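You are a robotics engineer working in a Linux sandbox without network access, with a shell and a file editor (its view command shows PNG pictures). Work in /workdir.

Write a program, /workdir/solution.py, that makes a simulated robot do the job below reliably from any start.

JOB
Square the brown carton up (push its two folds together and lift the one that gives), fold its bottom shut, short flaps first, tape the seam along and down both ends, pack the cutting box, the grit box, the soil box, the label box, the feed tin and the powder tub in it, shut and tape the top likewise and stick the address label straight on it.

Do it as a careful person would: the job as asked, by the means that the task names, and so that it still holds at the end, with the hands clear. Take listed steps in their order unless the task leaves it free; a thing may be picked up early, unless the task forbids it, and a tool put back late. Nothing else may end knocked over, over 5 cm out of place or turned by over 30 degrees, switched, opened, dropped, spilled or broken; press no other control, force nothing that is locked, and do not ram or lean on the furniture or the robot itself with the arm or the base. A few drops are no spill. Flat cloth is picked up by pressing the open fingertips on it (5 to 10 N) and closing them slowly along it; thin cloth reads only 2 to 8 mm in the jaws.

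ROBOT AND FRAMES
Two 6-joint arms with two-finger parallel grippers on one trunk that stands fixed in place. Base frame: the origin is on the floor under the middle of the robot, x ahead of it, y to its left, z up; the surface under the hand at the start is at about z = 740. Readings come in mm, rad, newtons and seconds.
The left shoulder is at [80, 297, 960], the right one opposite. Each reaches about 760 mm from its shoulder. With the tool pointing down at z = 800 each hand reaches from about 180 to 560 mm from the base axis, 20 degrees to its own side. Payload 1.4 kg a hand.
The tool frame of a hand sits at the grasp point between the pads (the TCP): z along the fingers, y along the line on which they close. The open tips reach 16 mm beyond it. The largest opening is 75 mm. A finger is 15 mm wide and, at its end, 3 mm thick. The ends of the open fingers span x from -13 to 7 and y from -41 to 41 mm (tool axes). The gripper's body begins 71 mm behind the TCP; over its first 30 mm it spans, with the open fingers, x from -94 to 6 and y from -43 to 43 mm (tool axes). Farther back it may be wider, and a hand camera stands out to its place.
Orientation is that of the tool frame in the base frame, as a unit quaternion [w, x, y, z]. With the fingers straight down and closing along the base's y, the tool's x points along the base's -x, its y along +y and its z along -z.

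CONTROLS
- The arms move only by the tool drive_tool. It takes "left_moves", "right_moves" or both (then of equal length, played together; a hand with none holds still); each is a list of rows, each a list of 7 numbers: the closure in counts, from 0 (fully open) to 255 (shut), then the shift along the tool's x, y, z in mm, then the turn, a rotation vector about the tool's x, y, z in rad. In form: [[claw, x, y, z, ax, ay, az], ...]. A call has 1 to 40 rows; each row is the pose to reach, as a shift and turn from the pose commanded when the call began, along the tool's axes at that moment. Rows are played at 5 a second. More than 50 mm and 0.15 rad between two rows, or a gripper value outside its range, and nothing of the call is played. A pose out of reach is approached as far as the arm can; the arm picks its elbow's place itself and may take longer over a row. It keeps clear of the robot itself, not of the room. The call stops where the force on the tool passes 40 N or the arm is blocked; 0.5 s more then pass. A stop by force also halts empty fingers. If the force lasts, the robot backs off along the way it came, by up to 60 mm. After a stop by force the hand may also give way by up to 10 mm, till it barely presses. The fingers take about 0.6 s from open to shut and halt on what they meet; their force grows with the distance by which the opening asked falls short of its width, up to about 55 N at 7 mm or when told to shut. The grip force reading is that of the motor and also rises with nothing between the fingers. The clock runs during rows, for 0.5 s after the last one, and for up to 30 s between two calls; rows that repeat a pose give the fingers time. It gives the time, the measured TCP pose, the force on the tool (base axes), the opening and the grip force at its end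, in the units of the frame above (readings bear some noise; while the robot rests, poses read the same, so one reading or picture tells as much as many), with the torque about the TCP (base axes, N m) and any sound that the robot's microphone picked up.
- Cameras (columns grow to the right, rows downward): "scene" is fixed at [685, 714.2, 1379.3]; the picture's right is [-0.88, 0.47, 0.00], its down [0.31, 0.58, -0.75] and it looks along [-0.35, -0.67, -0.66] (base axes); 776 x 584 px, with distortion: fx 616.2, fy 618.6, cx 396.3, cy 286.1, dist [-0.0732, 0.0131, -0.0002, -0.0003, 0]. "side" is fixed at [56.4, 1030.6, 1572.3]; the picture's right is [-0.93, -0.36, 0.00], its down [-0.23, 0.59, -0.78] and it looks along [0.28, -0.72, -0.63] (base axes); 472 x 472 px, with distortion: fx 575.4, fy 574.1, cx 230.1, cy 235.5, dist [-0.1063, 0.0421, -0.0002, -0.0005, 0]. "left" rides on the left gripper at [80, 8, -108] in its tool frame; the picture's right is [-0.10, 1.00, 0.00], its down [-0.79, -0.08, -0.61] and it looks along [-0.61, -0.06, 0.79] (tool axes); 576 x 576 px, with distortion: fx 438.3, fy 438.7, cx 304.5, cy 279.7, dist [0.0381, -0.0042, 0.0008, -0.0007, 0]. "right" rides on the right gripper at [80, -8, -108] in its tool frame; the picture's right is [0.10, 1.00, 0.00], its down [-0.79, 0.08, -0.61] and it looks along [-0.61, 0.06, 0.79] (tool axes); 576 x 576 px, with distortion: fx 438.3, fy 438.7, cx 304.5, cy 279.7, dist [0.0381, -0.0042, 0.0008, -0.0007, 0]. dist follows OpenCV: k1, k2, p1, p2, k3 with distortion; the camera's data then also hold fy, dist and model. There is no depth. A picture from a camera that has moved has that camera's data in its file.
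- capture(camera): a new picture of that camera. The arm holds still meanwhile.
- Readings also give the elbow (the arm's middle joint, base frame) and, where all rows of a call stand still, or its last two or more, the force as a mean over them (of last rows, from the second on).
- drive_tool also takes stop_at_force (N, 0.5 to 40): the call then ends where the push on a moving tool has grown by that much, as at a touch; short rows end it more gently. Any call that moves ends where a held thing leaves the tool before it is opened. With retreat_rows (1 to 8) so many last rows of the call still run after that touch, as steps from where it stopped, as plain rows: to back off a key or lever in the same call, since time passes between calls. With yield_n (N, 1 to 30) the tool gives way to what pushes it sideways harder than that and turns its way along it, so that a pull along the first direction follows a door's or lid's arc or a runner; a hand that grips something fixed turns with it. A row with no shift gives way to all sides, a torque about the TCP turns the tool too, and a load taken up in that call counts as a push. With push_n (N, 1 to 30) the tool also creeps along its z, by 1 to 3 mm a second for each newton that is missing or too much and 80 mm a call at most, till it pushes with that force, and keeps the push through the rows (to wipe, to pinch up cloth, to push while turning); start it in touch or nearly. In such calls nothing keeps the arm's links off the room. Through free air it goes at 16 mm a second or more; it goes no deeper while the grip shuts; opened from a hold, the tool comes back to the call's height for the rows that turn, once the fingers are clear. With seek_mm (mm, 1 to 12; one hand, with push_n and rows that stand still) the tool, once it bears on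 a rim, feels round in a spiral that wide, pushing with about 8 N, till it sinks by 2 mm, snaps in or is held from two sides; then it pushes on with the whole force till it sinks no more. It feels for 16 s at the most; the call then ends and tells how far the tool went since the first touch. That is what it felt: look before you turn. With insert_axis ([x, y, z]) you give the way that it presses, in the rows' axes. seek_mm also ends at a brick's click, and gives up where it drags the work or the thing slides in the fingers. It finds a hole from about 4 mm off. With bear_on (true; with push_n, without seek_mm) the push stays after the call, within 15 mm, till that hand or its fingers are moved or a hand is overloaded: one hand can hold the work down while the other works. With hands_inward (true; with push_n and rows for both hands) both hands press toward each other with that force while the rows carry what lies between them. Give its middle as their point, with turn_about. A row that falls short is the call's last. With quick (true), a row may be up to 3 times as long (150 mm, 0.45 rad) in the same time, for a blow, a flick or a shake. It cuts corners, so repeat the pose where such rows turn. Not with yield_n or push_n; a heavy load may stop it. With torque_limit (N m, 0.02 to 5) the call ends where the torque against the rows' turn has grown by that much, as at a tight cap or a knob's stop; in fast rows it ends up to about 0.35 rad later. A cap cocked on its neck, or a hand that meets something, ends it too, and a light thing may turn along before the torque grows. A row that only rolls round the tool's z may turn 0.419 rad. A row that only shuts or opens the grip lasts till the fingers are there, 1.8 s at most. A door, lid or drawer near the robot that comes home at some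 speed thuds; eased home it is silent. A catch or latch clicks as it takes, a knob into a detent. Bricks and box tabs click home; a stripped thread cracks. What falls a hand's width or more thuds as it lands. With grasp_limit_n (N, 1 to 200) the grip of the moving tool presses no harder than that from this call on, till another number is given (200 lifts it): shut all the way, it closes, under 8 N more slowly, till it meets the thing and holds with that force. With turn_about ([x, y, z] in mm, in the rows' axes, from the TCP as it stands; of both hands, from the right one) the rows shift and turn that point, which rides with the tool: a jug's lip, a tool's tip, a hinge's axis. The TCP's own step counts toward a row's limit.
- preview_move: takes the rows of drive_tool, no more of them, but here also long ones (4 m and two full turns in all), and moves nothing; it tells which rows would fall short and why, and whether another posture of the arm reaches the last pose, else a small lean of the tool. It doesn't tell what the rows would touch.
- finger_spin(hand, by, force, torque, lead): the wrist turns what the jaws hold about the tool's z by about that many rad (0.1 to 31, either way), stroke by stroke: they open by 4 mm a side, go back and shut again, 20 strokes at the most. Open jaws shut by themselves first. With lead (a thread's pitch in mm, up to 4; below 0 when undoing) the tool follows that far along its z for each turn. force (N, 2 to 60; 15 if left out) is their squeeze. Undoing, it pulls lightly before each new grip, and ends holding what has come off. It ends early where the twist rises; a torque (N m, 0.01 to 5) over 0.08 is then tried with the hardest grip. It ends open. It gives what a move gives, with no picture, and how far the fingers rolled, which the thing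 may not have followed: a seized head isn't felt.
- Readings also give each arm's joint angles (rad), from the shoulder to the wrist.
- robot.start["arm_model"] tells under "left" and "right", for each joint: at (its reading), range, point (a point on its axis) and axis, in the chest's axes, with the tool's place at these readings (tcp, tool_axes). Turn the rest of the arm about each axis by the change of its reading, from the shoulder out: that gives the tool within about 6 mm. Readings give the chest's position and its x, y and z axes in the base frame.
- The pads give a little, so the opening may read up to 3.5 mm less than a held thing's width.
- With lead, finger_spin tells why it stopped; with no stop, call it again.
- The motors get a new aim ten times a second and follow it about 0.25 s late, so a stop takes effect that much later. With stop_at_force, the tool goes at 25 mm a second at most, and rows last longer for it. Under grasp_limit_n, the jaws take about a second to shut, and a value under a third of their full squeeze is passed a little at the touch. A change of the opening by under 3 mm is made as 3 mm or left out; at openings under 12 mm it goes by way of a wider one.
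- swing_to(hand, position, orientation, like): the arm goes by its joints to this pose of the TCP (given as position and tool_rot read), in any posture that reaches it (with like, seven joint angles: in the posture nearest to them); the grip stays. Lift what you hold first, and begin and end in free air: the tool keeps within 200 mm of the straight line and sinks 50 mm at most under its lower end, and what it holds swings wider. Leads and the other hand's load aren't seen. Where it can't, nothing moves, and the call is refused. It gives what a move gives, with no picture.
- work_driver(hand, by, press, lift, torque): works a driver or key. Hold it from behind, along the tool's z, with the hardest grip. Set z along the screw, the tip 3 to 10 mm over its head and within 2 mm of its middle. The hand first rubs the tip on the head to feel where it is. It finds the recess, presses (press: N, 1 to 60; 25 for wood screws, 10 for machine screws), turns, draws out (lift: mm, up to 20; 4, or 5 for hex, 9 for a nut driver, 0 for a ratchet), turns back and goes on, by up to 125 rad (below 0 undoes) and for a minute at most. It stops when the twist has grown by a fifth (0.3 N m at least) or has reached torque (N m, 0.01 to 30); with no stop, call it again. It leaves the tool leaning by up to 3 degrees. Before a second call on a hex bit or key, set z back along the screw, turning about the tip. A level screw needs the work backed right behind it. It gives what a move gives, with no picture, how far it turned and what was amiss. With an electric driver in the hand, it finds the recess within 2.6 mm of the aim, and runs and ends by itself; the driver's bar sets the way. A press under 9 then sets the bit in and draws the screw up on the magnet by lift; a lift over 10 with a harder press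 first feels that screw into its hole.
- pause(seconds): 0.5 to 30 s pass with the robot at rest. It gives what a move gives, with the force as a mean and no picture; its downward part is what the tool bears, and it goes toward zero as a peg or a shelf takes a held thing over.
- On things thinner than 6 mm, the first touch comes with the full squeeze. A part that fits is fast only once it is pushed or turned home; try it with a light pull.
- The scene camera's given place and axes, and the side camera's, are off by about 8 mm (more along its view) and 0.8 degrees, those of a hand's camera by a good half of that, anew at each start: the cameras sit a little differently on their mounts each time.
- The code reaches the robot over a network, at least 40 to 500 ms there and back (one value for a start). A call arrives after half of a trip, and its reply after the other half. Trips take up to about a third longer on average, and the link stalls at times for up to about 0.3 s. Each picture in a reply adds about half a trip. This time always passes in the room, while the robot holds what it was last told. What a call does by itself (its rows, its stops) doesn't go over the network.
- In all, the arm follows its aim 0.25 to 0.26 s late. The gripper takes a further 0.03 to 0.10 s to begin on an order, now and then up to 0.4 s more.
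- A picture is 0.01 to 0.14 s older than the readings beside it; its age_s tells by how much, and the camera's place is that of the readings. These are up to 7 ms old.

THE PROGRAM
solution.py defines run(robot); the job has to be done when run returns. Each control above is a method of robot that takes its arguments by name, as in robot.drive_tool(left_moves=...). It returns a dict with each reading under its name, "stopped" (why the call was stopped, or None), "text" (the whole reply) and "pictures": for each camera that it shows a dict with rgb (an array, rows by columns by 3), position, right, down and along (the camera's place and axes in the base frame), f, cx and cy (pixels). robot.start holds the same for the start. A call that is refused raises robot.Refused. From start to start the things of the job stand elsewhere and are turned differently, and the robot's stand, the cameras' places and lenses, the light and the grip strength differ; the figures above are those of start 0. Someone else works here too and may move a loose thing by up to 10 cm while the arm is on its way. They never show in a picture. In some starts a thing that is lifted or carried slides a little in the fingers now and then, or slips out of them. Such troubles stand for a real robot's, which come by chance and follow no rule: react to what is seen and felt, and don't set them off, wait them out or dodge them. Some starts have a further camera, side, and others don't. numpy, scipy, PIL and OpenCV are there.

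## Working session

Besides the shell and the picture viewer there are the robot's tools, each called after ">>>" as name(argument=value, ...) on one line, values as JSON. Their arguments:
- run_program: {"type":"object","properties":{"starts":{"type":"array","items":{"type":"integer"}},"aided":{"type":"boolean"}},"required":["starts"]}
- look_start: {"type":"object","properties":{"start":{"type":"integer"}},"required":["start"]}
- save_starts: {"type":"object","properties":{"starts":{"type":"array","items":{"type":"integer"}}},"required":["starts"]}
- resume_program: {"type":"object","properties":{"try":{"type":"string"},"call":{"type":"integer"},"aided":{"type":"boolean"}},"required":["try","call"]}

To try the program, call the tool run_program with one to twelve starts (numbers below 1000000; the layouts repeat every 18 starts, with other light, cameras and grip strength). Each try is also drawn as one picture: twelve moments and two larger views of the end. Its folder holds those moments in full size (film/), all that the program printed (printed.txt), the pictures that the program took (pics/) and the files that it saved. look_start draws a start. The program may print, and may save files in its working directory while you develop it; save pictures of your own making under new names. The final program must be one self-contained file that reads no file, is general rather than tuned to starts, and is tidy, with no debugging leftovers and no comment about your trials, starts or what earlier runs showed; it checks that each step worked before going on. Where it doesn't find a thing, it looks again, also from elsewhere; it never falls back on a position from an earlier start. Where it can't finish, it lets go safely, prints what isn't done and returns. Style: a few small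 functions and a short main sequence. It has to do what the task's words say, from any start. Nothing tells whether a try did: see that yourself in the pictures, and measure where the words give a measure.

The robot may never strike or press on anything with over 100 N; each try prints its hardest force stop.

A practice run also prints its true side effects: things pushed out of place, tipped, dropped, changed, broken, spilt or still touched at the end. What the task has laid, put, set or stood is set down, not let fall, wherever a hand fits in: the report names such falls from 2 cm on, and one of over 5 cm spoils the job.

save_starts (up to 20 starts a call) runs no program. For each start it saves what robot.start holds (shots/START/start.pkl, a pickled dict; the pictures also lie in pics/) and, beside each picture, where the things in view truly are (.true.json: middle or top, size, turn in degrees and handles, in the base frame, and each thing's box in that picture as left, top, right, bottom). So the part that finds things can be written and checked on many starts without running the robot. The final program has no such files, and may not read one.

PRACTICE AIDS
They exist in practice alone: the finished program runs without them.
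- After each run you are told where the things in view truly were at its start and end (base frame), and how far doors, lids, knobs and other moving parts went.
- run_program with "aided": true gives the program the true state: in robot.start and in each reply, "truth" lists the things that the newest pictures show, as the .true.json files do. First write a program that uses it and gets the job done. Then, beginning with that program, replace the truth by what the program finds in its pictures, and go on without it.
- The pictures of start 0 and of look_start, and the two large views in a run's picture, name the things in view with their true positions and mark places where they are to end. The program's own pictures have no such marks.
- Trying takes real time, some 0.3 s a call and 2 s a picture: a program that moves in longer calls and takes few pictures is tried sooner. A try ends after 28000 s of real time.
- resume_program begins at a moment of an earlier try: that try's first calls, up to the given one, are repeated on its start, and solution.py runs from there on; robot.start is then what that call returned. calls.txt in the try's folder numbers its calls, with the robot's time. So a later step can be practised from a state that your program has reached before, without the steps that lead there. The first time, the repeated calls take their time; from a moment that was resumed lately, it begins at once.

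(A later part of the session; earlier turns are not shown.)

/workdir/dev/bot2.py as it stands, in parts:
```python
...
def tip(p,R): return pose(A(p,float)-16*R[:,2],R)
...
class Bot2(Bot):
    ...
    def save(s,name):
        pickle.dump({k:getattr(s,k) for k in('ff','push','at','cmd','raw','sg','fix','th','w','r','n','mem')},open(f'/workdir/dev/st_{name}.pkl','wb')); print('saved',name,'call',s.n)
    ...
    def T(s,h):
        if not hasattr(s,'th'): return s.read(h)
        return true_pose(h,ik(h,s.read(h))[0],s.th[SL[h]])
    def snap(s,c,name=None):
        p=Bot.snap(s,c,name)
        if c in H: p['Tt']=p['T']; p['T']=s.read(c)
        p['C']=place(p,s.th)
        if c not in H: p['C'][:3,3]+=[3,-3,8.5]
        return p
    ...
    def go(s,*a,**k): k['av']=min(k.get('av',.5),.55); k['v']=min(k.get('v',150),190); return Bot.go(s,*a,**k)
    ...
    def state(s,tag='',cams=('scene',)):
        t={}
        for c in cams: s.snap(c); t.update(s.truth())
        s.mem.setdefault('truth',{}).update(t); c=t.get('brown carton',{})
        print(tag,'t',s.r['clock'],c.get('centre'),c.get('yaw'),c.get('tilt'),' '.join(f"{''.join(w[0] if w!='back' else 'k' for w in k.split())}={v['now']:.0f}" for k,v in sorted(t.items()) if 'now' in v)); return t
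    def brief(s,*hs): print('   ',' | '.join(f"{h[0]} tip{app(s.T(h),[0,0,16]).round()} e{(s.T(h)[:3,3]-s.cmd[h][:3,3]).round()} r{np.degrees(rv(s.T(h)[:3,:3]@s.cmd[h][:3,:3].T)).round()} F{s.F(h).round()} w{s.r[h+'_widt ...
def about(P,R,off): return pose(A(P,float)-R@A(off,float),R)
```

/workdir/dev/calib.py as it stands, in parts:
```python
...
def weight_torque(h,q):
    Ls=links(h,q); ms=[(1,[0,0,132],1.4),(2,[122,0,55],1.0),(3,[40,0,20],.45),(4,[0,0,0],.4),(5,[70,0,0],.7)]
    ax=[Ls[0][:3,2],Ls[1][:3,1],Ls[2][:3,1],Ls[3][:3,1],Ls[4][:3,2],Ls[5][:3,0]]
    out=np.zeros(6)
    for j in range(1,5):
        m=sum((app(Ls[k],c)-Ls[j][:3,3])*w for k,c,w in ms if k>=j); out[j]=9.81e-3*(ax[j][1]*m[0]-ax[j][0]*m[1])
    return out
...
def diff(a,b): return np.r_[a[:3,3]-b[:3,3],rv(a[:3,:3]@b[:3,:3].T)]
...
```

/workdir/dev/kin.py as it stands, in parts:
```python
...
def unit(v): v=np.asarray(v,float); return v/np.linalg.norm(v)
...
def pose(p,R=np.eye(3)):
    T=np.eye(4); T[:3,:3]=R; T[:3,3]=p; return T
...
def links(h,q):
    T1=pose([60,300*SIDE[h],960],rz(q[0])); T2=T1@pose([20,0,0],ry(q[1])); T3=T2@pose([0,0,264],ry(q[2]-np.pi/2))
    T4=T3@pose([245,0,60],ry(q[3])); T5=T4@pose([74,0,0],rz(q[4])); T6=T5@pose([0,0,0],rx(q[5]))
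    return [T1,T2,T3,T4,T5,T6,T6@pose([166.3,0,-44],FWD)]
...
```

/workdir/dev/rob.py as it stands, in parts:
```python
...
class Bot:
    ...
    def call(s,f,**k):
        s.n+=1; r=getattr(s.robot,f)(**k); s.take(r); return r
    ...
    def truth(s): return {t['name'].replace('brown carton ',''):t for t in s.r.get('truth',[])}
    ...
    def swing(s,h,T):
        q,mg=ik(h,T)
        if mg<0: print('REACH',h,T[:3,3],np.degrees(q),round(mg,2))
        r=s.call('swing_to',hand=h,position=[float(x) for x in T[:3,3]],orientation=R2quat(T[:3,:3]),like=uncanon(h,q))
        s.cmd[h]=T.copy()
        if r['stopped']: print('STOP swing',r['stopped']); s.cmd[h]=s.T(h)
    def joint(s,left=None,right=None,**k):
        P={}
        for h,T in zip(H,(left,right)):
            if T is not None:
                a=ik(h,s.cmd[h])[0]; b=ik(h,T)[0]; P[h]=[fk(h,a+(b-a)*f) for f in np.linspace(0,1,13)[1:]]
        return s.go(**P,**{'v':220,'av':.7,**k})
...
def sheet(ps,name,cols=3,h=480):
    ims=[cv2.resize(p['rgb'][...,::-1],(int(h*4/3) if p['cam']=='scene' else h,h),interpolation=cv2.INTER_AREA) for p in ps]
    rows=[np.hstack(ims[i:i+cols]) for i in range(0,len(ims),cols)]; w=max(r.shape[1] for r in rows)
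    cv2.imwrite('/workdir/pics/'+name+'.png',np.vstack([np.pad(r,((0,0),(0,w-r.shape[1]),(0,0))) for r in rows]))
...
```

View /workdir/start0/pics/000_scene.png

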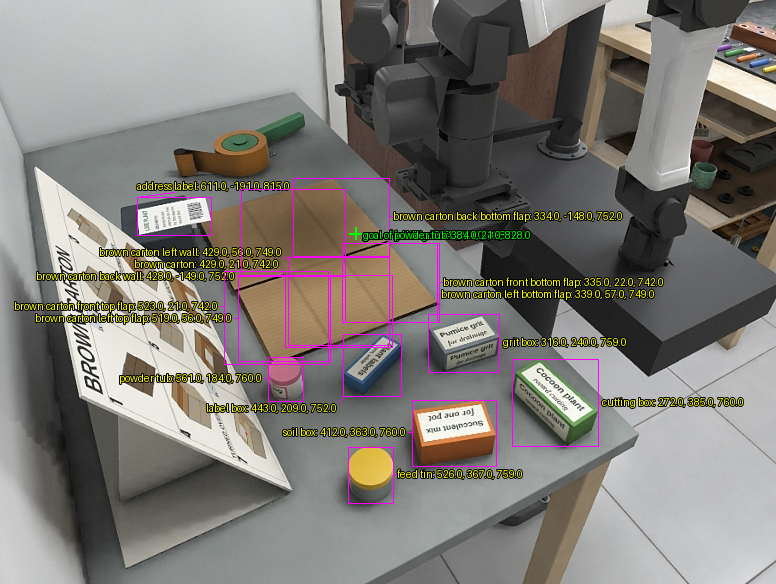

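```bash
cd /workdir; cat dev/calib.py dev/ba.py; ls runs/010_start0 runs/010_start0/*; cat runs/010_start0/printed.txt
```

```text
from ba import *
SAG=np.radians([0,.05,.03,.35,1.4,0])
def weight_torque(h,q):
    Ls=links(h,q); ms=[(1,[0,0,132],1.4),(2,[122,0,55],1.0),(3,[40,0,20],.45),(4,[0,0,0],.4),(5,[70,0,0],.7)]
    ax=[Ls[0][:3,2],Ls[1][:3,1],Ls[2][:3,1],Ls[3][:3,1],Ls[4][:3,2],Ls[5][:3,0]]
    out=np.zeros(6)
    for j in range(1,5):
        m=sum((app(Ls[k],c)-Ls[j][:3,3])*w for k,c,w in ms if k>=j); out[j]=9.81e-3*(ax[j][1]*m[0]-ax[j][0]*m[1])
    return out
def nudge(x): return pose(x[:3],rot(x[3:6]))
def true_pose(h,q,y): return pose(y[6:9])@fk(h,q+y[:6]+SAG*weight_torque(h,q))
SL={'left':slice(0,15),'right':slice(15,30),'scene':slice(30,36),'side':slice(36,42)}
PRI=np.r_[np.tile(np.r_[np.radians([1.5,1.5,1.5,3,3,3]),[7]*3,[3.5]*3,[.007]*3],2),np.tile(np.r_[[10]*3,[.014]*3],2)]
def place(p,th):
    y=th[SL[p['cam']]]
    if p['cam'] not in H: return cam_pose(p)@nudge(y)
    if 'qq' not in p: p['qq']=ik(p['cam'],p['T'])[0]; p['qs']=p['qq']+SAG*weight_torque(p['cam'],p['qq'])
    return pose(y[6:9])@fk(p['cam'],p['qs']+y[:6])@nudge(y[9:])@inv(p['T'])@cam_pose(p)
def diff(a,b): return np.r_[a[:3,3]-b[:3,3],rv(a[:3,:3]@b[:3,:3].T)]
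def kbundle(L,th,ci,pi,n,scales):
    th=th.copy(); C=A([place(p,th) for p in L]); P=points(C,ci,pi,n); N=len(C); K=len(P)
    Wv=np.diag(np.concatenate([1/np.repeat([.8,.002] if p['cam'] in H else [.05,1e-4],3)**2 for p in L]))
    for sc in scales:
        R=C[ci,:3,:3]; D=P[pi]-C[ci,:3,3]; Q=np.einsum('nji,nj->ni',R,D); z=np.maximum(Q[:,2:],20); e=(n-Q[:,:2]/z)*440
        Jq=np.zeros((len(n),2,3)); Jq[:,0,0]=Jq[:,1,1]=1; Jq[:,:,2]=-Q[:,:2]/z; Jp=(Jq*440/z[:,:,None])@R.transpose(0,2,1)
        Jc=np.concatenate([-Jp,Jp@skew(D)],2); w=1/(1+(e*e).sum(1)/sc**2)/max(.7,sc/3)**2
        U=np.zeros((N,6,6)); V=np.zeros((K,3,3)); gc=np.zeros((N,6)); gp=np.zeros((K,3)); W=np.zeros((N,K,6,3))
        wc=Jc.transpose(0,2,1)*w[:,None,None]; wp=Jp.transpose(0,2,1)*w[:,None,None]
        np.add.at(U,ci,wc@Jc); np.add.at(V,pi,wp@Jp); np.add.at(gc,ci,(wc@e[...,None])[...,0]); np.add.at(gp,pi,(wp@e[...,None])[...,0]); W[ci,pi]=wc@Jp
        Vi=np.linalg.inv(V+1e-4*np.eye(3)); Y=(W@Vi).transpose(0,2,1,3).reshape(6*N,3*K); Wm=W.transpose(0,2,1,3).reshape(6*N,3*K)
        S=sp.block_diag(U).toarray()-Y@Wm.T; g=gc.ravel()-Y@gp.ravel()
        M=[place(p,th) for p in L]; r=np.concatenate([diff(m,c) for m,c in zip(M,C)]); Jm=np.zeros((6*N,42))
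        for i,p in enumerate(L):
            for k in range(42)[SL[p['cam']]]: Jm[6*i:6*i+6,k]=diff(place(p,th+1e-4*np.eye(42)[k]),M[i])/1e-4
        Hs=np.block([[S+Wv,-Wv@Jm],[-Jm.T@Wv,Jm.T@Wv@Jm+np.diag(PRI**-2)]]); d=np.linalg.solve(Hs,np.r_[g+Wv@r,-Jm.T@Wv@r-th/PRI**2])
        dc=d[:6*N]; th+=d[6*N:]; P+=(Vi@(gp-(Wm.T@dc).reshape(K,3))[...,None])[...,0]
        for i,x in enumerate(dc.reshape(N,6)): C[i]=pose(C[i,:3,3]+x[:3],rot(x[3:])@C[i,:3,:3])
    return th,C,P,np.linalg.norm(e,axis=1)
def calibrate(L):
    feats(L); th=np.zeros(42)
    ci,pi,n=tracks(L,[place(p,th) for p in L],.12,True); th,C,P,e=kbundle(L,th,ci,pi,n,(30,15,8,4,2,1,1))
    ci,pi,n=tracks(L,C,.005,False); th,C,P,e=kbundle(L,th,ci,pi,n,(4,2,1,.7,.7))
    return th,C,P,ci,pi,e
if __name__=='__main__':
    from gauge import gauge
    L,T=pickle.load(open('cal0.pkl','rb')); th,C,P,ci,pi,e=calibrate(L); print(np.median(e))
    for h in SL: y=th[SL[h]]; print(h,np.degrees(y[:6]) if h in H else '',y[-9:-6] if h in H else '',y[-6:-3],np.degrees(y[-3:]))
    gauge(L,T,C,P,ci,pi,e); np.save('th0.npy',th)
from rob import *
import scipy.sparse as sp, itertools, time
def rays(p,uv):
    return cv2.undistortPoints(np.asarray(uv,float).reshape(-1,1,2),Kmat(p),A(p['dist'],float)).reshape(-1,2)
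def proj(p,C,P):
    Q=app(inv(C),P); return cv2.projectPoints(Q.reshape(-1,1,3),np.zeros(3),np.zeros(3),Kmat(p),A(p['dist'],float))[0].reshape(-1,2)
def feats(L):
    sift=cv2.SIFT_create(1500,contrastThreshold=.02); M={}
    for h in H:
        ims=[p['rgb'].mean(2) for p in L if p['cam']==h]
        if ims:
            m=(np.percentile(ims,85,axis=0)<100); m[:200]=0; m[480:]=1
            M[h]=(1-cv2.dilate(m.astype(np.uint8),np.ones((15,15))))*255
    for p in L:
        g=cv2.cvtColor(p['rgb'],cv2.COLOR_RGB2GRAY); k,d=sift.detectAndCompute(g,M.get(p['cam']))
        p['uv']=A([x.pt for x in k])-.25; p['n']=rays(p,p['uv']); p['d']=np.sqrt(d/d.sum(1,keepdims=True))
def tri(C1,n1,C2,n2):
    a=np.c_[n1,np.ones(len(n1))]@C1[:3,:3].T; b=np.c_[n2,np.ones(len(n2))]@C2[:3,:3].T
    a/=np.linalg.norm(a,axis=1)[:,None]; b/=np.linalg.norm(b,axis=1)[:,None]; t=C2[:3,3]-C1[:3,3]
    c=(a*b).sum(1); s=(a@t-c*(b@t))/(1-c*c+1e-9); u=(c*(a@t)-b@t)/(1-c*c+1e-9)
    P=C1[:3,3]+a*s[:,None]; Q=C2[:3,3]+b*u[:,None]
    return (P+Q)/2,np.where((s>60)&(u>60),np.linalg.norm(P-Q,axis=1)/np.sqrt(s*s+u*u),9)
def tracks(L,C,tol,ransac):
    par={}
    def find(x):
        while par.setdefault(x,x)!=x: x=par[x]
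        return x
    for i,j in itertools.combinations(range(len(L)),2):
        S=L[i]['d']@L[j]['d'].T; D=np.sqrt(np.maximum(2-2*S,0)); b=D.argmin(1); a=np.arange(len(b)); d2=np.partition(D,1,axis=1)
        ok=(D.argmin(0)[b]==a)&(d2[:,0]<.8*d2[:,1])&(d2[:,0]<.5); a,b=a[ok],b[ok]
        if len(a)<8: continue
        P,e=tri(C[i],L[i]['n'][a],C[j],L[j]['n'][b]); ok=(e<tol)&(P[:,2]>600)&(P[:,0]>150)&(np.abs(P).max(1)<1300); a,b=a[ok],b[ok]
        if ransac:
            if len(a)<15: continue
            E,m=cv2.findEssentialMat(L[i]['n'][a],L[j]['n'][b],np.eye(3),cv2.RANSAC,.999,.002); m=m.ravel()>0; a,b=a[m],b[m]
            if len(a)<15: continue
        for x,y in zip(a,b): par[find((i,x))]=find((j,y))
    G={}
    for x in list(par): G.setdefault(find(x),[]).append(x)
    G=[g for g in G.values() if len(g)>=3 and len({i for i,_ in g})==len(g)]
    return A([i for g in G for i,_ in g]),A([k for k,g in enumerate(G) for _ in g]),A([L[i]['n'][x] for g in G for i,x in g])
def skew(v): return np.cross(np.eye(3),np.asarray(v)[...,None,:])
def points(C,ci,pi,n):
    C=A(C); d=np.einsum('nij,nj->ni',C[ci,:3,:3],np.c_[n,np.ones(len(n))]); d/=np.linalg.norm(d,axis=1)[:,None]
    M=np.eye(3)-d[:,:,None]*d[:,None]; S=np.zeros((pi.max()+1,3,3)); r=np.zeros((pi.max()+1,3))
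    np.add.at(S,pi,M); np.add.at(r,pi,np.einsum('nij,nj->ni',M,C[ci,:3,3])); return np.linalg.solve(S+1e-6*np.eye(3),r[...,None])[...,0]
def bundle(C0,C,ci,pi,n,fixed={},sig=(15,.08),scales=(20,10,5,5,3,2,2,1,1,1,.7,.7,.7,.7)):
    C=A(C); P=points(C,ci,pi,n); N=len(C); K=len(P)
    for k,x in fixed.items(): P[k]=x
    for sc in scales:
        R=C[ci,:3,:3]; D=P[pi]-C[ci,:3,3]; Q=np.einsum('nji,nj->ni',R,D); z=np.maximum(Q[:,2:],20); e=(n-Q[:,:2]/z)*440
        Jq=np.zeros((len(n),2,3)); Jq[:,0,0]=Jq[:,1,1]=1; Jq[:,:,2]=-Q[:,:2]/z; Jp=(Jq*440/z[:,:,None])@R.transpose(0,2,1)
        Jc=np.concatenate([-Jp,Jp@skew(D)],2); w=1/(1+(e*e).sum(1)/sc**2)/.5**2
        U=np.zeros((N,6,6)); V=np.zeros((K,3,3)); gc=np.zeros((N,6)); gp=np.zeros((K,3)); W=np.zeros((N,K,6,3))
        wc=Jc.transpose(0,2,1)*w[:,None,None]; wp=Jp.transpose(0,2,1)*w[:,None,None]
        np.add.at(U,ci,wc@Jc); np.add.at(V,pi,wp@Jp); np.add.at(gc,ci,(wc@e[...,None])[...,0]); np.add.at(gp,pi,(wp@e[...,None])[...,0]); W[ci,pi]=wc@Jp
        V+=1e-4*np.eye(3)
        for k,x in fixed.items(): V[k]+=np.eye(3)*2; gp[k]+=2*(x-P[k])
        pr=1/np.repeat(sig,3)**2
        for i in range(N): U[i]+=np.diag(pr); gc[i]+=pr*np.r_[C0[i][:3,3]-C[i,:3,3],rv(C0[i][:3,:3]@C[i,:3,:3].T)]
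        Vi=np.linalg.inv(V); Y=(W@Vi).transpose(0,2,1,3).reshape(6*N,3*K); Wm=W.transpose(0,2,1,3).reshape(6*N,3*K)
        S=sp.block_diag(U).toarray()-Y@Wm.T; dc=np.linalg.solve(S,gc.ravel()-Y@gp.ravel())
        P+=(Vi@(gp-(Wm.T@dc).reshape(K,3))[...,None])[...,0]
        for i,d in enumerate(dc.reshape(N,6)): C[i]=pose(C[i,:3,3]+d[:3],rot(d[3:])@C[i,:3,:3])
    return C,P,np.linalg.norm(e,axis=1)
if __name__=='__main__':
    import sys
    L,T=pickle.load(open(sys.argv[1],'rb')); t=time.time(); feats(L); C0=[cam_pose(p) for p in L]
    ci,pi,n=tracks(L,C0,.12,True); C,P,e=bundle(C0,C0,ci,pi,n); print(len(P),np.median(e),time.time()-t)
    ci,pi,n=tracks(L,C,.004,False); C,P,e=bundle(C0,C,ci,pi,n,scales=(3,2,1,1,.7,.7,.7,.7)); print(len(P),np.median(e),(e<1).mean())
    cnt=np.bincount(ci[e<1],minlength=len(L))
    for p,c,c0,k in list(zip(L,C,C0,cnt))[::2]: print(p['cam'],k,c[:3,3]-c0[:3,3],np.degrees(rv(c[:3,:3]@c0[:3,:3].T)))
    pickle.dump((C,P,ci,pi,n,e),open(sys.argv[1]+'.ba','wb'))
runs/010_start0/calls.txt
runs/010_start0/film.png
runs/010_start0/printed.txt
runs/010_start0/solution.py

runs/010_start0:
calls.txt
film
film.png
pics
printed.txt
solution.py

runs/010_start0/film:
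00_0s.png
01_11s.png
02_12s.png
03_16s.png
04_20s.png
05_22s.png
06_26s.png
07_28s.png
08_32s.png
09_36s.png
10_38s.png
11_40s.png

runs/010_start0/pics:
000_left.json
000_left.png
000_right.json
000_right.png
000_scene.json
000_scene.png
000_side.json
000_side.png
007_scene.json
007_scene.png
009_scene.json
009_scene.png
011_scene.json
011_scene.png
013_scene.json
013_scene.png
015_scene.json
015_scene.png
017_scene.json
017_scene.png
019_scene.json
019_scene.png
021_scene.json
021_scene.png
023_scene.json
023_scene.png
025_scene.json
025_scene.png
027_scene.json
027_scene.png
029_scene.json
029_scene.png
031_scene.json
031_scene.png
033_scene.json
033_scene.png
035_scene.json
035_scene.png
037_scene.json
037_scene.png
038_left.json
038_left.png
039_right.json
039_right.png
```

```bash
cd /workdir/dev; cat > exp.py <<'E'
from bot2 import *
def run(robot):
    b=Bot2(robot); o=[6,0,16]
    RL=Rz(90)@DOWN; RR=Rz(-90)@DOWN
    b.joint(left=tip([429,158,830],RL),right=tip([428,-290,830],RR),wl=0,wr=0); 
    b.go(left=tip([429,156,740],RL),right=tip([428,-284,742],RR),v=80)
    b.push={'left':A([0,0,-2.])}; b.go(left=tip([429,147,739],RL),right=tip([428,-275,742],RR),v=30)
    b.push={'left':A([0,-6,-2.]),'right':A([0,6,0.])}; b.ramp=5; b.go(left=b.cmd['left'],right=b.cmd['right'],hold=5)
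    b.go(left=about([380,135,739],RL,o),right=about([389,-270,742],RR,o),v=40); t=b.state('moved'); b.brief()
    for al,ar,zr in [(12,20,749.5),(12,20,751),(12,20,748),(9,20,750),(15,20,750)]:
        c=b.truth()['brown carton']; u=Rz(c['yaw'])[:,0]; pa=A(c['centre'])-120*u; pc=pa+410*u; pa[2]=740+14*np.sin(np.radians(al)); pc[2]=zr
        R1=Rx(-al)@RL; R2=Rx(ar)@RR
        b.push={'left':A([0,0,-2.]),'right':np.zeros(3)}; b.go(left=b.cmd['left'],right=b.cmd['right'],hold=3)
        b.go(left=about(pa-8*u,R1,o),right=about(pc+8*u,R2,o),v=40,hold=2)
        b.go(left=about(pa,R1,o),right=about(pc,R2,o),v=20)
        print('edges',app(b.T('left'),o),app(b.T('right'),o))
        b.push={'left':5*u+[0,0,-2],'right':-5*u}; b.go(left=b.cmd['left'],right=b.cmd['right'],hold=3)
        print('edges',app(b.T('left'),o),app(b.T('right'),o))
        for dz,F in [(0,15),(0,25),(10,25),(25,25),(0,10)]:
            d=unit((app(b.T('left'),o)-app(b.T('right'),o))*[1.5,1,1])
            b.push={'left':-F*d+[0,0,-2],'right':F*d}; b.ramp=6
            b.go(left=about(pa,R1,o),right=about(pc+[0,0,dz],R2,o),hold=5); t=b.state(f'lean {al} {ar} {zr} {dz} {F}'); b.brief(); print(t['left wall']['now'],{k:v.get('touching') for k,v in t.items() if v.get('touching')})
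            if t['left wall']['now']>6 or abs(b.F('left')[1])<4: break
        if t['left wall']['now']>6: break
    b.save('a'); b.snap('left'); b.snap('right')
    sheet([b.log[i] for i in (-3,-2,-1)],'a',3,480)
E
rm -f log.txt
```

```text
(no output)
```

>>> run_program(starts=[0], aided=true)

```text
start 0: the program ran to its end; ended at 49 s after 38 calls; force stops 0; side effects: none; picture: runs/011_start0/film.png
truly, at the start (base frame, mm): brown carton middle [429.0, 21.0, 742.0], turned -90.0 degrees; cutting box middle [272.0, 385.0, 760.0], turned 95.0 degrees; brown carton inside top [384.0, 21.0, 828.0], turned -90.0 degrees; grit box middle [316.0, 240.0, 759.0], turned 174.0 degrees; soil box middle [412.0, 363.0, 760.0], turned -18.0 degrees; label box middle [443.0, 209.0, 752.0], turned 26.0 degrees; feed tin middle [526.0, 367.0, 759.0], turned 14.0 degrees; powder tub middle [561.0, 184.0, 760.0], turned 93.0 degrees; address label middle [611.0, -191.0, 815.0], turned -98.0 degrees; brown carton front bottom flap middle [335.0, 22.0, 742.0], turned to 0.0 degrees (shut 90.0, open 0.0); brown carton left bottom flap middle [339.0, 57.0, 749.0], turned to 0.0 degrees (shut 90.0, open 0.0); brown carton back bottom flap middle [334.0, -148.0, 752.0], turned to 0.0 degrees (shut 90.0, open 0.0); brown carton left wall middle [429.0, 56.0, 749.0], turned to 2.0 degrees (shut 90.0, open 0.0); brown carton back wall middle [428.0, -149.0, 752.0], turned to 178.0 degrees (shut 90.0, open 0.0); brown carton left top flap middle [519.0, 56.0, 749.0], turned to 0.0 degrees (shut 90.0, open 0.0); brown carton front top flap middle [523.0, 21.0, 742.0], turned to 0.0 degrees (shut 90.0, open 0.0)
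truly, at the end (base frame, mm): brown carton middle [400.0, 73.0, 742.0], turned -88.0 degrees; cutting box middle [272.0, 385.0, 760.0], turned 95.0 degrees; brown carton inside top [356.0, 72.0, 828.0], turned -88.0 degrees; grit box middle [316.0, 240.0, 759.0], turned 174.0 degrees; soil box middle [412.0, 363.0, 760.0], turned -18.0 degrees; label box middle [433.0, 227.0, 752.0], turned 1.0 degrees; feed tin middle [526.0, 367.0, 759.0], turned 14.0 degrees; powder tub middle [561.0, 184.0, 760.0], turned 93.0 degrees; address label middle [611.0, -191.0, 815.0], turned -98.0 degrees; brown carton left wall middle [399.0, 108.0, 749.0], turned to 2.0 degrees (shut 90.0, open 0.0); brown carton left bottom flap middle [309.0, 105.0, 749.0], turned to 0.0 degrees (shut 90.0, open 0.0); brown carton back wall middle [405.0, -97.0, 752.0], turned to 178.0 degrees (shut 90.0, open 0.0); brown carton left top flap middle [489.0, 111.0, 749.0], turned to 0.0 degrees (shut 90.0, open 0.0); brown carton front bottom flap middle [306.0, 70.0, 742.0], turned to 0.1 degrees (shut 90.0, open 0.0); brown carton back bottom flap middle [311.0, -100.0, 752.0], turned to 0.1 degrees (shut 90.0, open 0.0); brown carton front top flap middle [494.0, 76.0, 742.0], turned to 0.1 degrees (shut 90.0, open 0.0)
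truly, parts that move: brown carton front bottom flap turns from 90 (shut) to 0 (open) degrees: 0 at the start, 0 to 0.1 on the way, 0.1 at the end; brown carton left bottom flap turns from 90 (shut) to 0 (open) degrees: 0 at the start, 0 to 0 on the way, 0 at the end; brown carton back bottom flap turns from 90 (shut) to 0 (open) degrees: 0 at the start, 0 to 0.1 on the way, 0.1 at the end; brown carton left wall turns from 90 (shut) to 0 (open) degrees: 2 at the start, 2 to 2 on the way, 2 at the end; brown carton back wall turns from 90 (shut) to 0 (open) degrees: 178 at the start, 178 to 178 on the way, 178 at the end; brown carton left top flap turns from 90 (shut) to 0 (open) degrees: 0 at the start, 0 to 0 on the way, 0 at the end; brown carton front top flap turns from 90 (shut) to 0 (open) degrees: 0 at the start, 0 to 0.1 on the way, 0.1 at the end; brown carton back top flap turns from 90 (shut) to 0 (open) degrees: 0 at the start, 0 to 0.1 on the way, 0.1 at the end
```

```bash
cd /workdir/dev; cat log.txt; rm log.txt
```

```text
moved t 10.4 [397.0, 24.0, 742.0] -90.0 0 kbf=0 kw=178 fbf=0 ftf=0 lbf=0 ltf=0 lw=2
    l tip[398. 144. 742.] e[17.  3.  3.] r[ 0. -3.  1.] F[5. 8. 2.] w0 | r tip[ 392. -273.  741.] e[ 2.  3. -1.] r[ 1. -1. -0.] F[ 3. -7.  0.] w0
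edges [395.  138.3 748.1] [ 401.6 -269.1  755.9]
edges [398.7 125.3 751.5] [ 400.7 -250.4  761.9]
lean 12 20 749.5 0 15 t 18.0 [398.0, 12.0, 742.0] -90.0 0 kbf=0 kw=178 fbf=0 ftf=0 lbf=0 ltf=0 lw=2
    l tip[398.  89. 765.] e[  1. -57.  23.] r[-13.  -2.  -4.] F[-0.  0.  1.] w0 | r tip[ 380. -216.  770.] e[-16.  53.  21.] r[12.  3.  2.] F[-1. -1.  1.] w0
2.0 {}
edges [401.7 123.3 748.6] [ 399.  -277.8  754.3]
edges [401.7 121.2 749.7] [ 398.3 -276.   754.9]
lean 12 20 751 0 15 t 25.4 [398.0, 11.0, 742.0] -89.0 0 kbf=0 kw=178 fbf=0 ftf=0 lbf=0 ltf=0 lw=2
    l tip[398.  77. 766.] e[  0. -58.  23.] r[-13.  -1.  -5.] F[-3.  2.  1.] w0 | r tip[ 382. -227.  772.] e[-16.  53.  21.] r[13.  3.  2.] F[-1. -1.  2.] w0
2.0 {}
edges [401.  118.7 751.6] [ 403.5 -275.5  751.2]
edges [401.1 116.3 752.9] [ 398.9 -265.5  752.3]
lean 12 20 748 0 15 t 32.8 [400.0, 29.0, 742.0] -89.0 0 kbf=0 kw=178 fbf=0 ftf=0 lbf=0 ltf=0 lw=2
    l tip[395.  78. 767.] e[ -1. -56.  25.] r[-13.  -2.  -4.] F[-0. -0.  1.] w0 | r tip[ 387. -227.  769.] e[-15.  54.  22.] r[13.  2.  2.] F[-1.  0.  1.] w0
2.0 {}
edges [401.8 141.  751.3] [ 403.3 -258.4  750.3]
edges [401.7 131.9 752.7] [ 399.8 -241.5  756. ]
lean 9 20 750 0 15 t 40.6 [402.0, 54.0, 742.0] -89.0 0 kbf=0 kw=178 fbf=0 ftf=0 lbf=0 ltf=0 lw=2
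    l tip[401.  94. 768.] e[  3. -57.  26.] r[-13.  -2.  -4.] F[ 2.  0. -1.] w0 | r tip[ 389. -211.  771.] e[-16.  52.  22.] r[13.  2.  2.] F[ 2. -1. -1.] w0
2.0 {}
edges [402.9 165.6 752.4] [ 404.5 -233.5  749.5]
edges [402.1 156.9 753.8] [ 400.2 -217.   755.8]
lean 15 20 750 0 15 t 48.7 [400.0, 73.0, 742.0] -88.0 0 kbf=0 kw=178 fbf=0 ftf=0 lbf=0 ltf=0 lw=2
    l tip[388. 126. 761.] e[-12. -51.  18.] r[-12.   1.  -4.] F[ 2.  2. -0.] w0 | r tip[ 393. -186.  771.] e[-14.  52.  22.] r[13.  2.  3.] F[ 4. -1. -2.] w0
2.0 {}
saved a call 36
```

```bash
cd /workdir/dev; cat > exp.py <<'E'
from bot2 import *
def run(robot):
    b=Bot(robot); rng=np.random.default_rng(1); out=[]
    key=int(abs(robot.start['left_position'][1])*10)
    for h in H: b.swing(h,pose([330,230*SIDE[h],950],DOWN))
    def rec():
        out.append({h:dict(c=ik(h,b.cmd[h])[0],q=ik(h,b.T(h))[0],j=b.q(h),F=b.F(h),M=A(b.r[h+'_ft_torque']),mF=b.r.get(h+'_mean force')) for h in H})
    rec()
    for i in range(70):
        P={}
        for h in H:
            while 1:
                if i%2==0:
                    T=pose([rng.uniform(250,520),SIDE[h]*rng.uniform(170,380),rng.uniform(890,1050)],rot(rng.normal(size=3)*[.3,.4,.5])@Ry(-25)@DOWN)
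                else: T=fk(h,ik(h,b.cmd[h])[0]+rng.choice([-1,1],6)*rng.uniform(.01,.07,6))
                q,m=ik(h,T); Ls=links(h,q)
                if m>.1 and min(app(T,p)[2] for p in ([0,0,16],[-94,0,-71],[-44,0,-200],[90,0,-108]))>860 and SIDE[h]*Ls[4][1,3]>130 and Ls[4][0,3]>200 and T[0,3]<560: break
            P[h]=T
        b.joint(**P,v=[200,30,100,60][i%4],av=[.7,.15,.5,.3][i%4]); rec()
        if i%5==0: b.call('pause',seconds=1); rec()
    pickle.dump(out,open(f'/workdir/dev/fr_{key}.pkl','wb')); print(key,b.r['clock'])
E
rm -f log.txt
```

```text
(no output)
```

>>> run_program(starts=[0,1,2])

```text
start 0: the program ran to its end; ended at 169 s after 86 calls; force stops 0; side effects: none; picture: runs/012_start0/film.png
truly, at the start (base frame, mm): brown carton middle [429.0, 21.0, 742.0], turned -90.0 degrees; cutting box middle [272.0, 385.0, 760.0], turned 95.0 degrees; brown carton inside top [384.0, 21.0, 828.0], turned -90.0 degrees; grit box middle [316.0, 240.0, 759.0], turned 174.0 degrees; soil box middle [412.0, 363.0, 760.0], turned -18.0 degrees; label box middle [443.0, 209.0, 752.0], turned 26.0 degrees; feed tin middle [526.0, 367.0, 759.0], turned 14.0 degrees; powder tub middle [561.0, 184.0, 760.0], turned 93.0 degrees; address label middle [611.0, -191.0, 815.0], turned -98.0 degrees; brown carton front bottom flap middle [335.0, 22.0, 742.0], turned to 0.0 degrees (shut 90.0, open 0.0); brown carton left bottom flap middle [339.0, 57.0, 749.0], turned to 0.0 degrees (shut 90.0, open 0.0); brown carton back bottom flap middle [334.0, -148.0, 752.0], turned to 0.0 degrees (shut 90.0, open 0.0); brown carton left wall middle [429.0, 56.0, 749.0], turned to 2.0 degrees (shut 90.0, open 0.0); brown carton back wall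 middle [428.0, -149.0, 752.0], turned to 178.0 degrees (shut 90.0, open 0.0); brown carton left top flap middle [519.0, 56.0, 749.0], turned to 0.0 degrees (shut 90.0, open 0.0); brown carton front top flap middle [523.0, 21.0, 742.0], turned to 0.0 degrees (shut 90.0, open 0.0)
truly, at the end (base frame, mm): brown carton middle [429.0, 21.0, 742.0], turned -90.0 degrees; cutting box middle [272.0, 385.0, 760.0], turned 95.0 degrees; grit box middle [316.0, 240.0, 759.0], turned 174.0 degrees; soil box middle [412.0, 363.0, 760.0], turned -18.0 degrees; label box middle [443.0, 209.0, 752.0], turned 26.0 degrees; feed tin middle [526.0, 367.0, 759.0], turned 14.0 degrees; powder tub middle [561.0, 184.0, 760.0], turned 93.0 degrees; address label middle [611.0, -191.0, 815.0], turned -98.0 degrees; green tape gun middle [395.0, -446.0, 769.0], turned 19.0 degrees; brown carton right wall middle [428.0, -184.0, 745.0], turned to 2.0 degrees (shut 90.0, open 0.0); brown carton back wall middle [428.0, -149.0, 752.0], turned to 178.0 degrees (shut 90.0, open 0.0); brown carton back bottom flap middle [334.0, -148.0, 752.0], turned to 0.0 degrees (shut 90.0, open 0.0); brown carton right top flap middle [518.0, -184.0, 745.0], turned to -0.0 degrees (shut 90.0, open 0.0); brown carton back top flap middle [522.0, -149.0, 752.0], turned to 0.0 degrees (shut 90.0, open 0.0); label feeder middle [637.0, -194.0, 777.0], turned -98.0 degrees; leaflet middle [712.0, 126.0, 873.0], turned -89.0 degrees
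truly, parts that move: brown carton front bottom flap turns from 90 (shut) to 0 (open) degrees: 0 at the start, 0 to 0 on the way, 0 at the end; brown carton left bottom flap turns from 90 (shut) to 0 (open) degrees: 0 at the start, 0 to 0 on the way, 0 at the end; brown carton back bottom flap turns from 90 (shut) to 0 (open) degrees: 0 at the start, 0 to 0 on the way, 0 at the end; brown carton left wall turns from 90 (shut) to 0 (open) degrees: 2 at the start, 2 to 2 on the way, 2 at the end; brown carton back wall turns from 90 (shut) to 0 (open) degrees: 178 at the start, 178 to 178 on the way, 178 at the end; brown carton left top flap turns from 90 (shut) to 0 (open) degrees: 0 at the start, 0 to 0 on the way, 0 at the end; brown carton front top flap turns from 90 (shut) to 0 (open) degrees: 0 at the start, 0 to 0 on the way, 0 at the end; brown carton back top flap turns from 90 (shut) to 0 (open) degrees: 0 at the start, 0 to 0 on the way, 0 at the end

start 1: the program ran to its end; ended at 175 s after 86 calls; force stops 0; side effects: none; picture: runs/012_start1/film.png
truly, at the start (base frame, mm): brown carton middle [340.0, 21.0, 742.0], turned -86.0 degrees; cutting box middle [280.0, 230.0, 760.0], turned -137.0 degrees; brown carton inside top [295.0, 18.0, 828.0], turned -86.0 degrees; grit box middle [399.0, 218.0, 759.0], turned 176.0 degrees; soil box middle [258.0, 367.0, 760.0], turned 91.0 degrees; label box middle [406.0, 402.0, 752.0], turned 10.0 degrees; feed tin middle [525.0, 59.0, 759.0], turned 119.0 degrees; powder tub middle [551.0, -21.0, 760.0], turned -118.0 degrees; address label middle [698.0, -201.0, 815.0], turned -100.0 degrees; brown carton front bottom flap middle [246.0, 15.0, 742.0], turned to 0.0 degrees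 (shut 90.0, open 0.0); brown carton left bottom flap middle [248.0, 50.0, 749.0], turned to 0.0 degrees (shut 90.0, open 0.0); brown carton left wall middle [337.0, 56.0, 749.0], turned to 2.0 degrees (shut 90.0, open 0.0); brown carton back bottom flap middle [257.0, -155.0, 752.0], turned to 0.0 degrees (shut 90.0, open 0.0); brown carton back wall middle [350.0, -149.0, 752.0], turned to 178.0 degrees (shut 90.0, open 0.0); brown carton right bottom flap middle [263.0, -190.0, 745.0], turned to -0.0 degrees (shut 90.0, open 0.0); brown carton right wall middle [353.0, -184.0, 745.0], turned to 2.0 degrees (shut 90.0, open 0.0)
truly, at the end (base frame, mm): brown carton middle [340.0, 21.0, 742.0], turned -86.0 degrees; cutting box middle [280.0, 230.0, 760.0], turned -137.0 degrees; brown carton inside top [295.0, 18.0, 828.0], turned -86.0 degrees; grit box middle [399.0, 218.0, 759.0], turned 176.0 degrees; soil box middle [258.0, 367.0, 760.0], turned 91.0 degrees; label box middle [406.0, 402.0, 752.0], turned 10.0 degrees; feed tin middle [525.0, 59.0, 759.0], turned 119.0 degrees; powder tub middle [551.0, -21.0, 760.0], turned -118.0 degrees; address label middle [698.0, -201.0, 815.0], turned -100.0 degrees; green tape gun middle [505.0, -372.0, 769.0], turned 2.0 degrees; brown carton right wall middle [353.0, -184.0, 745.0], turned to 2.0 degrees (shut 90.0, open 0.0); brown carton right top flap middle [442.0, -178.0, 745.0], turned to -0.0 degrees (shut 90.0, open 0.0); brown carton back wall middle [350.0, -149.0, 752.0], turned to 178.0 degrees (shut 90.0, open 0.0); brown carton back top flap middle [444.0, -143.0, 752.0], turned to 0.0 degrees (shut 90.0, open 0.0); brown carton back bottom flap middle [257.0, -155.0, 752.0], turned to 0.0 degrees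 (shut 90.0, open 0.0); leaflet middle [714.0, 120.0, 873.0], turned -90.0 degrees
truly, parts that move: brown carton front bottom flap turns from 90 (shut) to 0 (open) degrees: 0 at the start, 0 to 0 on the way, 0 at the end; brown carton left bottom flap turns from 90 (shut) to 0 (open) degrees: 0 at the start, 0 to 0 on the way, 0 at the end; brown carton left wall turns from 90 (shut) to 0 (open) degrees: 2 at the start, 2 to 2 on the way, 2 at the end; brown carton back bottom flap turns from 90 (shut) to 0 (open) degrees: 0 at the start, 0 to 0 on the way, 0 at the end; brown carton back wall turns from 90 (shut) to 0 (open) degrees: 178 at the start, 178 to 178 on the way, 178 at the end; brown carton right bottom flap turns from 90 (shut) to 0 (open) degrees: -0 at the start, -0 to -0 on the way, -0 at the end; brown carton right wall turns from 90 (shut) to 0 (open) degrees: 2 at the start, 2 to 2 on the way, 2 at the end; brown carton left top flap turns from 90 (shut) to 0 (open) degrees: 0 at the start, 0 to 0 on the way, 0 at the end

start 2: the program ran to its end; ended at 173 s after 86 calls; force stops 0; side effects: none; picture: runs/012_start2/film.png
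truly, at the start (base frame, mm): brown carton middle [325.0, -85.0, 742.0], turned -90.0 degrees; cutting box middle [264.0, 311.0, 760.0], turned -105.0 degrees; brown carton inside top [280.0, -85.0, 828.0], turned -90.0 degrees; grit box middle [262.0, 190.0, 759.0], turned -96.0 degrees; soil box middle [526.0, 287.0, 760.0], turned 19.0 degrees; label box middle [384.0, 205.0, 752.0], turned 173.0 degrees; feed tin middle [393.0, 319.0, 759.0], turned 40.0 degrees; powder tub middle [513.0, 77.0, 760.0], turned 65.0 degrees; address label middle [550.0, -310.0, 815.0], turned -90.0 degrees; brown carton left bottom flap middle [235.0, -50.0, 749.0], turned to 0.0 degrees (shut 90.0, open 0.0); brown carton left wall middle [325.0, -50.0, 749.0], turned to 2.0 degrees (shut 90.0, open 0.0); brown carton front bottom flap middle [231.0, -85.0, 742.0], turned to 0.0 degrees (shut 90.0, open 0.0); brown carton left top flap middle [415.0, -50.0, 749.0], turned to 0.0 degrees (shut 90.0, open 0.0); brown carton front top flap middle [419.0, -85.0, 742.0], turned to 0.0 degrees (shut 90.0, open 0.0); brown carton back bottom flap middle [231.0, -255.0, 752.0], turned to 0.0 degrees (shut 90.0, open 0.0); brown carton back wall middle [325.0, -255.0, 752.0], turned to 178.0 degrees (shut 90.0, open 0.0)
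truly, at the end (base frame, mm): brown carton middle [325.0, -85.0, 742.0], turned -90.0 degrees; cutting box middle [264.0, 311.0, 760.0], turned -105.0 degrees; brown carton inside top [280.0, -85.0, 828.0], turned -90.0 degrees; grit box middle [262.0, 190.0, 759.0], turned -96.0 degrees; soil box middle [526.0, 287.0, 760.0], turned 19.0 degrees; label box middle [384.0, 205.0, 752.0], turned 173.0 degrees; feed tin middle [393.0, 319.0, 759.0], turned 40.0 degrees; powder tub middle [513.0, 77.0, 760.0], turned 65.0 degrees; address label middle [550.0, -310.0, 815.0], turned -90.0 degrees; brown carton right top flap middle [415.0, -290.0, 745.0], turned to -0.0 degrees (shut 90.0, open 0.0); brown carton right wall middle [325.0, -290.0, 745.0], turned to 2.0 degrees (shut 90.0, open 0.0); brown carton back top flap middle [419.0, -255.0, 752.0], turned to 0.0 degrees (shut 90.0, open 0.0); green tape gun middle [359.0, -511.0, 769.0], turned 10.0 degrees; brown carton back wall middle [325.0, -255.0, 752.0], turned to 178.0 degrees (shut 90.0, open 0.0); brown carton right bottom flap middle [235.0, -290.0, 745.0], turned to -0.0 degrees (shut 90.0, open 0.0); label feeder middle [576.0, -310.0, 777.0], turned -90.0 degrees
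truly, parts that move: brown carton left bottom flap turns from 90 (shut) to 0 (open) degrees: 0 at the start, 0 to 0 on the way, 0 at the end; brown carton left wall turns from 90 (shut) to 0 (open) degrees: 2 at the start, 2 to 2 on the way, 2 at the end; brown carton front bottom flap turns from 90 (shut) to 0 (open) degrees: 0 at the start, 0 to 0 on the way, 0 at the end; brown carton left top flap turns from 90 (shut) to 0 (open) degrees: 0 at the start, 0 to 0 on the way, 0 at the end; brown carton front top flap turns from 90 (shut) to 0 (open) degrees: 0 at the start, 0 to 0 on the way, 0 at the end; brown carton back bottom flap turns from 90 (shut) to 0 (open) degrees: 0 at the start, 0 to 0 on the way, 0 at the end; brown carton back wall turns from 90 (shut) to 0 (open) degrees: 178 at the start, 178 to 178 on the way, 178 at the end; brown carton right wall turns from 90 (shut) to 0 (open) degrees: 2 at the start, 2 to 2 on the way, 2 at the end
```

```bash
cd /workdir/dev; cat log.txt; rm log.txt; cat > fr.py <<'E'
from bot2 import *
import glob
np.set_printoptions(precision=2)
for f in sorted(glob.glob('fr_*.pkl')):
    D=pickle.load(open(f,'rb'))
    for h in H:
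        c=A([d[h]['c'] for d in D]); q=A([d[h]['q'] for d in D]); e=np.degrees(c-q); dq=np.degrees(np.diff(q,axis=0,prepend=q[:1])); G=A([weight_torque(h,x) for x in q])
        still=np.abs(np.diff(c,axis=0,prepend=c[:1]*0)).max(1)<1e-6
        print(f,h,'creep in pause',np.abs(dq[still]).mean(0))
        for j in range(6):
            m=np.abs(dq[:,j])>.4; s=np.sign(dq[m,j]); X=np.c_[np.ones(m.sum()),s,G[m,j],s*np.abs(G[m,j]),s*(np.abs(dq[m,j])>5)]
            w=np.linalg.lstsq(X,e[m,j],rcond=None)[0]; w2=np.linalg.lstsq(X[:,:2],e[m,j],rcond=None)[0]
            print('  ',j,m.sum(),w,'res %.3f'%np.std(X@w-e[m,j]),'|',w2,'%.3f'%np.std(X[:,:2]@w2-e[m,j]),'G %.1f %.1f'%(G[:,j].min(),G[:,j].max()))
E
python3 fr.py
```

```text
2507 169.3
2241 172.7
2356 175.3
fr_2241.pkl left creep in pause [0.06 0.07 0.08 0.1  0.03 0.06]
   0 69 [ 0.01  0.23  0.    0.   -0.03] res 0.151 | [0.01 0.22] 0.151 G 0.0 0.0
   1 60 [ 0.    0.08 -0.02  0.09 -0.04] res 0.179 | [-0.03  0.56] 0.272 G 0.8 10.9
   2 68 [-0.05 -0.92 -0.    0.24  0.13] res 0.309 | [-0.06  0.52] 0.328 G 4.9 6.4
   3 67 [ 0.01  0.19 -0.04  0.36  0.04] res 0.258 | [-0.05  0.45] 0.287 G -0.0 1.3
   4 63 [-0.03  0.49 -0.36  0.19 -0.02] res 0.151 | [-0.04  0.52] 0.161 G -0.3 0.3
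   5 69 [0.02 0.37 0.   0.   0.05] res 0.175 | [0.02 0.39] 0.176 G 0.0 0.0
fr_2241.pkl right creep in pause [0.02 0.04 0.06 0.06 0.05 0.04]
   0 69 [ 0.04  0.28  0.    0.   -0.01] res 0.135 | [0.04 0.28] 0.135 G 0.0 0.0
   1 62 [-0.06  0.13 -0.    0.08  0.01] res 0.201 | [0.  0.6] 0.262 G 1.6 11.8
   2 64 [-0.54 -0.31  0.08  0.14  0.18] res 0.267 | [-0.08  0.58] 0.288 G 4.6 6.4
   3 65 [ 0.08  0.21 -0.09  0.27  0.11] res 0.239 | [0.01 0.44] 0.271 G -0.2 1.3
   4 68 [-0.01  0.48 -0.35  0.27 -0.06] res 0.153 | [-0.02  0.49] 0.160 G -0.3 0.3
   5 66 [0.06 0.31 0.   0.   0.07] res 0.188 | [0.06 0.35] 0.191 G 0.0 0.0
fr_2356.pkl left creep in pause [0.04 0.06 0.07 0.1  0.09 0.06]
   0 69 [0.01 0.26 0.   0.   0.01] res 0.111 | [0.01 0.27] 0.112 G 0.0 0.0
   1 60 [ 0.08  0.23 -0.03  0.06 -0.03] res 0.169 | [-0.03  0.55] 0.226 G 0.8 10.9
   2 66 [ 0.23 -0.39 -0.05  0.15  0.06] res 0.217 | [-0.05  0.48] 0.226 G 4.9 6.4
   3 68 [-0.01  0.31 -0.02  0.28 -0.  ] res 0.212 | [-0.05  0.49] 0.231 G -0.0 1.3
   4 65 [-0.04  0.27 -0.31  1.19 -0.  ] res 0.139 | [-0.06  0.42] 0.184 G -0.3 0.3
   5 67 [0.03 0.46 0.   0.   0.05] res 0.171 | [0.03 0.48] 0.173 G 0.0 0.0
fr_2356.pkl right creep in pause [0.06 0.07 0.07 0.07 0.08 0.02]
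   0 70 [ 0.01  0.31  0.    0.   -0.01] res 0.119 | [0.01 0.31] 0.119 G 0.0 0.0
   1 64 [-0.08  0.22  0.    0.06  0.04] res 0.162 | [0.  0.6] 0.215 G 1.6 11.8
   2 64 [-0.25  0.36  0.02  0.02  0.15] res 0.212 | [-0.14  0.57] 0.225 G 4.6 6.4
   3 64 [ 0.1   0.33 -0.06  0.04  0.09] res 0.219 | [0.07 0.41] 0.227 G -0.2 1.3
   4 69 [ 0.04  0.27 -0.57  1.15 -0.01] res 0.171 | [0.03 0.39] 0.213 G -0.3 0.3
   5 67 [ 0.    0.35  0.    0.   -0.02] res 0.150 | [0.   0.34] 0.150 G 0.0 0.0
fr_2507.pkl left creep in pause [0.05 0.05 0.07 0.07 0.04 0.06]
   0 68 [0.06 0.26 0.   0.   0.  ] res 0.182 | [0.06 0.26] 0.182 G 0.0 0.0
   1 60 [-0.12  0.1  -0.01  0.08 -0.  ] res 0.262 | [-0.09  0.56] 0.319 G 0.8 11.0
   2 68 [ 0.48 -0.98 -0.08  0.25  0.13] res 0.386 | [-0.    0.49] 0.402 G 4.9 6.4
   3 68 [-0.08  0.22  0.01  0.29  0.14] res 0.304 | [-0.08  0.48] 0.329 G -0.0 1.3
   4 62 [-0.04  0.43 -0.58  0.53  0.06] res 0.145 | [-0.07  0.55] 0.179 G -0.3 0.3
   5 65 [0.04 0.39 0.   0.   0.06] res 0.190 | [0.04 0.42] 0.192 G 0.0 0.0
fr_2507.pkl right creep in pause [0.03 0.05 0.07 0.04 0.04 0.04]
   0 70 [ 0.    0.3   0.    0.   -0.01] res 0.185 | [0.   0.29] 0.185 G 0.0 0.0
   1 61 [ 0.12  0.18 -0.03  0.06  0.07] res 0.228 | [-0.    0.56] 0.274 G 1.6 11.8
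   2 67 [ 1.04 -0.54 -0.19  0.18  0.14] res 0.355 | [-0.06  0.51] 0.377 G 4.6 6.4
   3 65 [-0.12  0.35  0.08  0.1   0.07] res 0.281 | [-0.07  0.43] 0.284 G -0.2 1.3
   4 67 [ 0.05  0.35 -0.65  0.69 -0.04] res 0.179 | [0.03 0.41] 0.205 G -0.3 0.3
   5 67 [-0.02  0.4   0.    0.   -0.03] res 0.239 | [-0.02  0.38] 0.240 G 0.0 0.0
```

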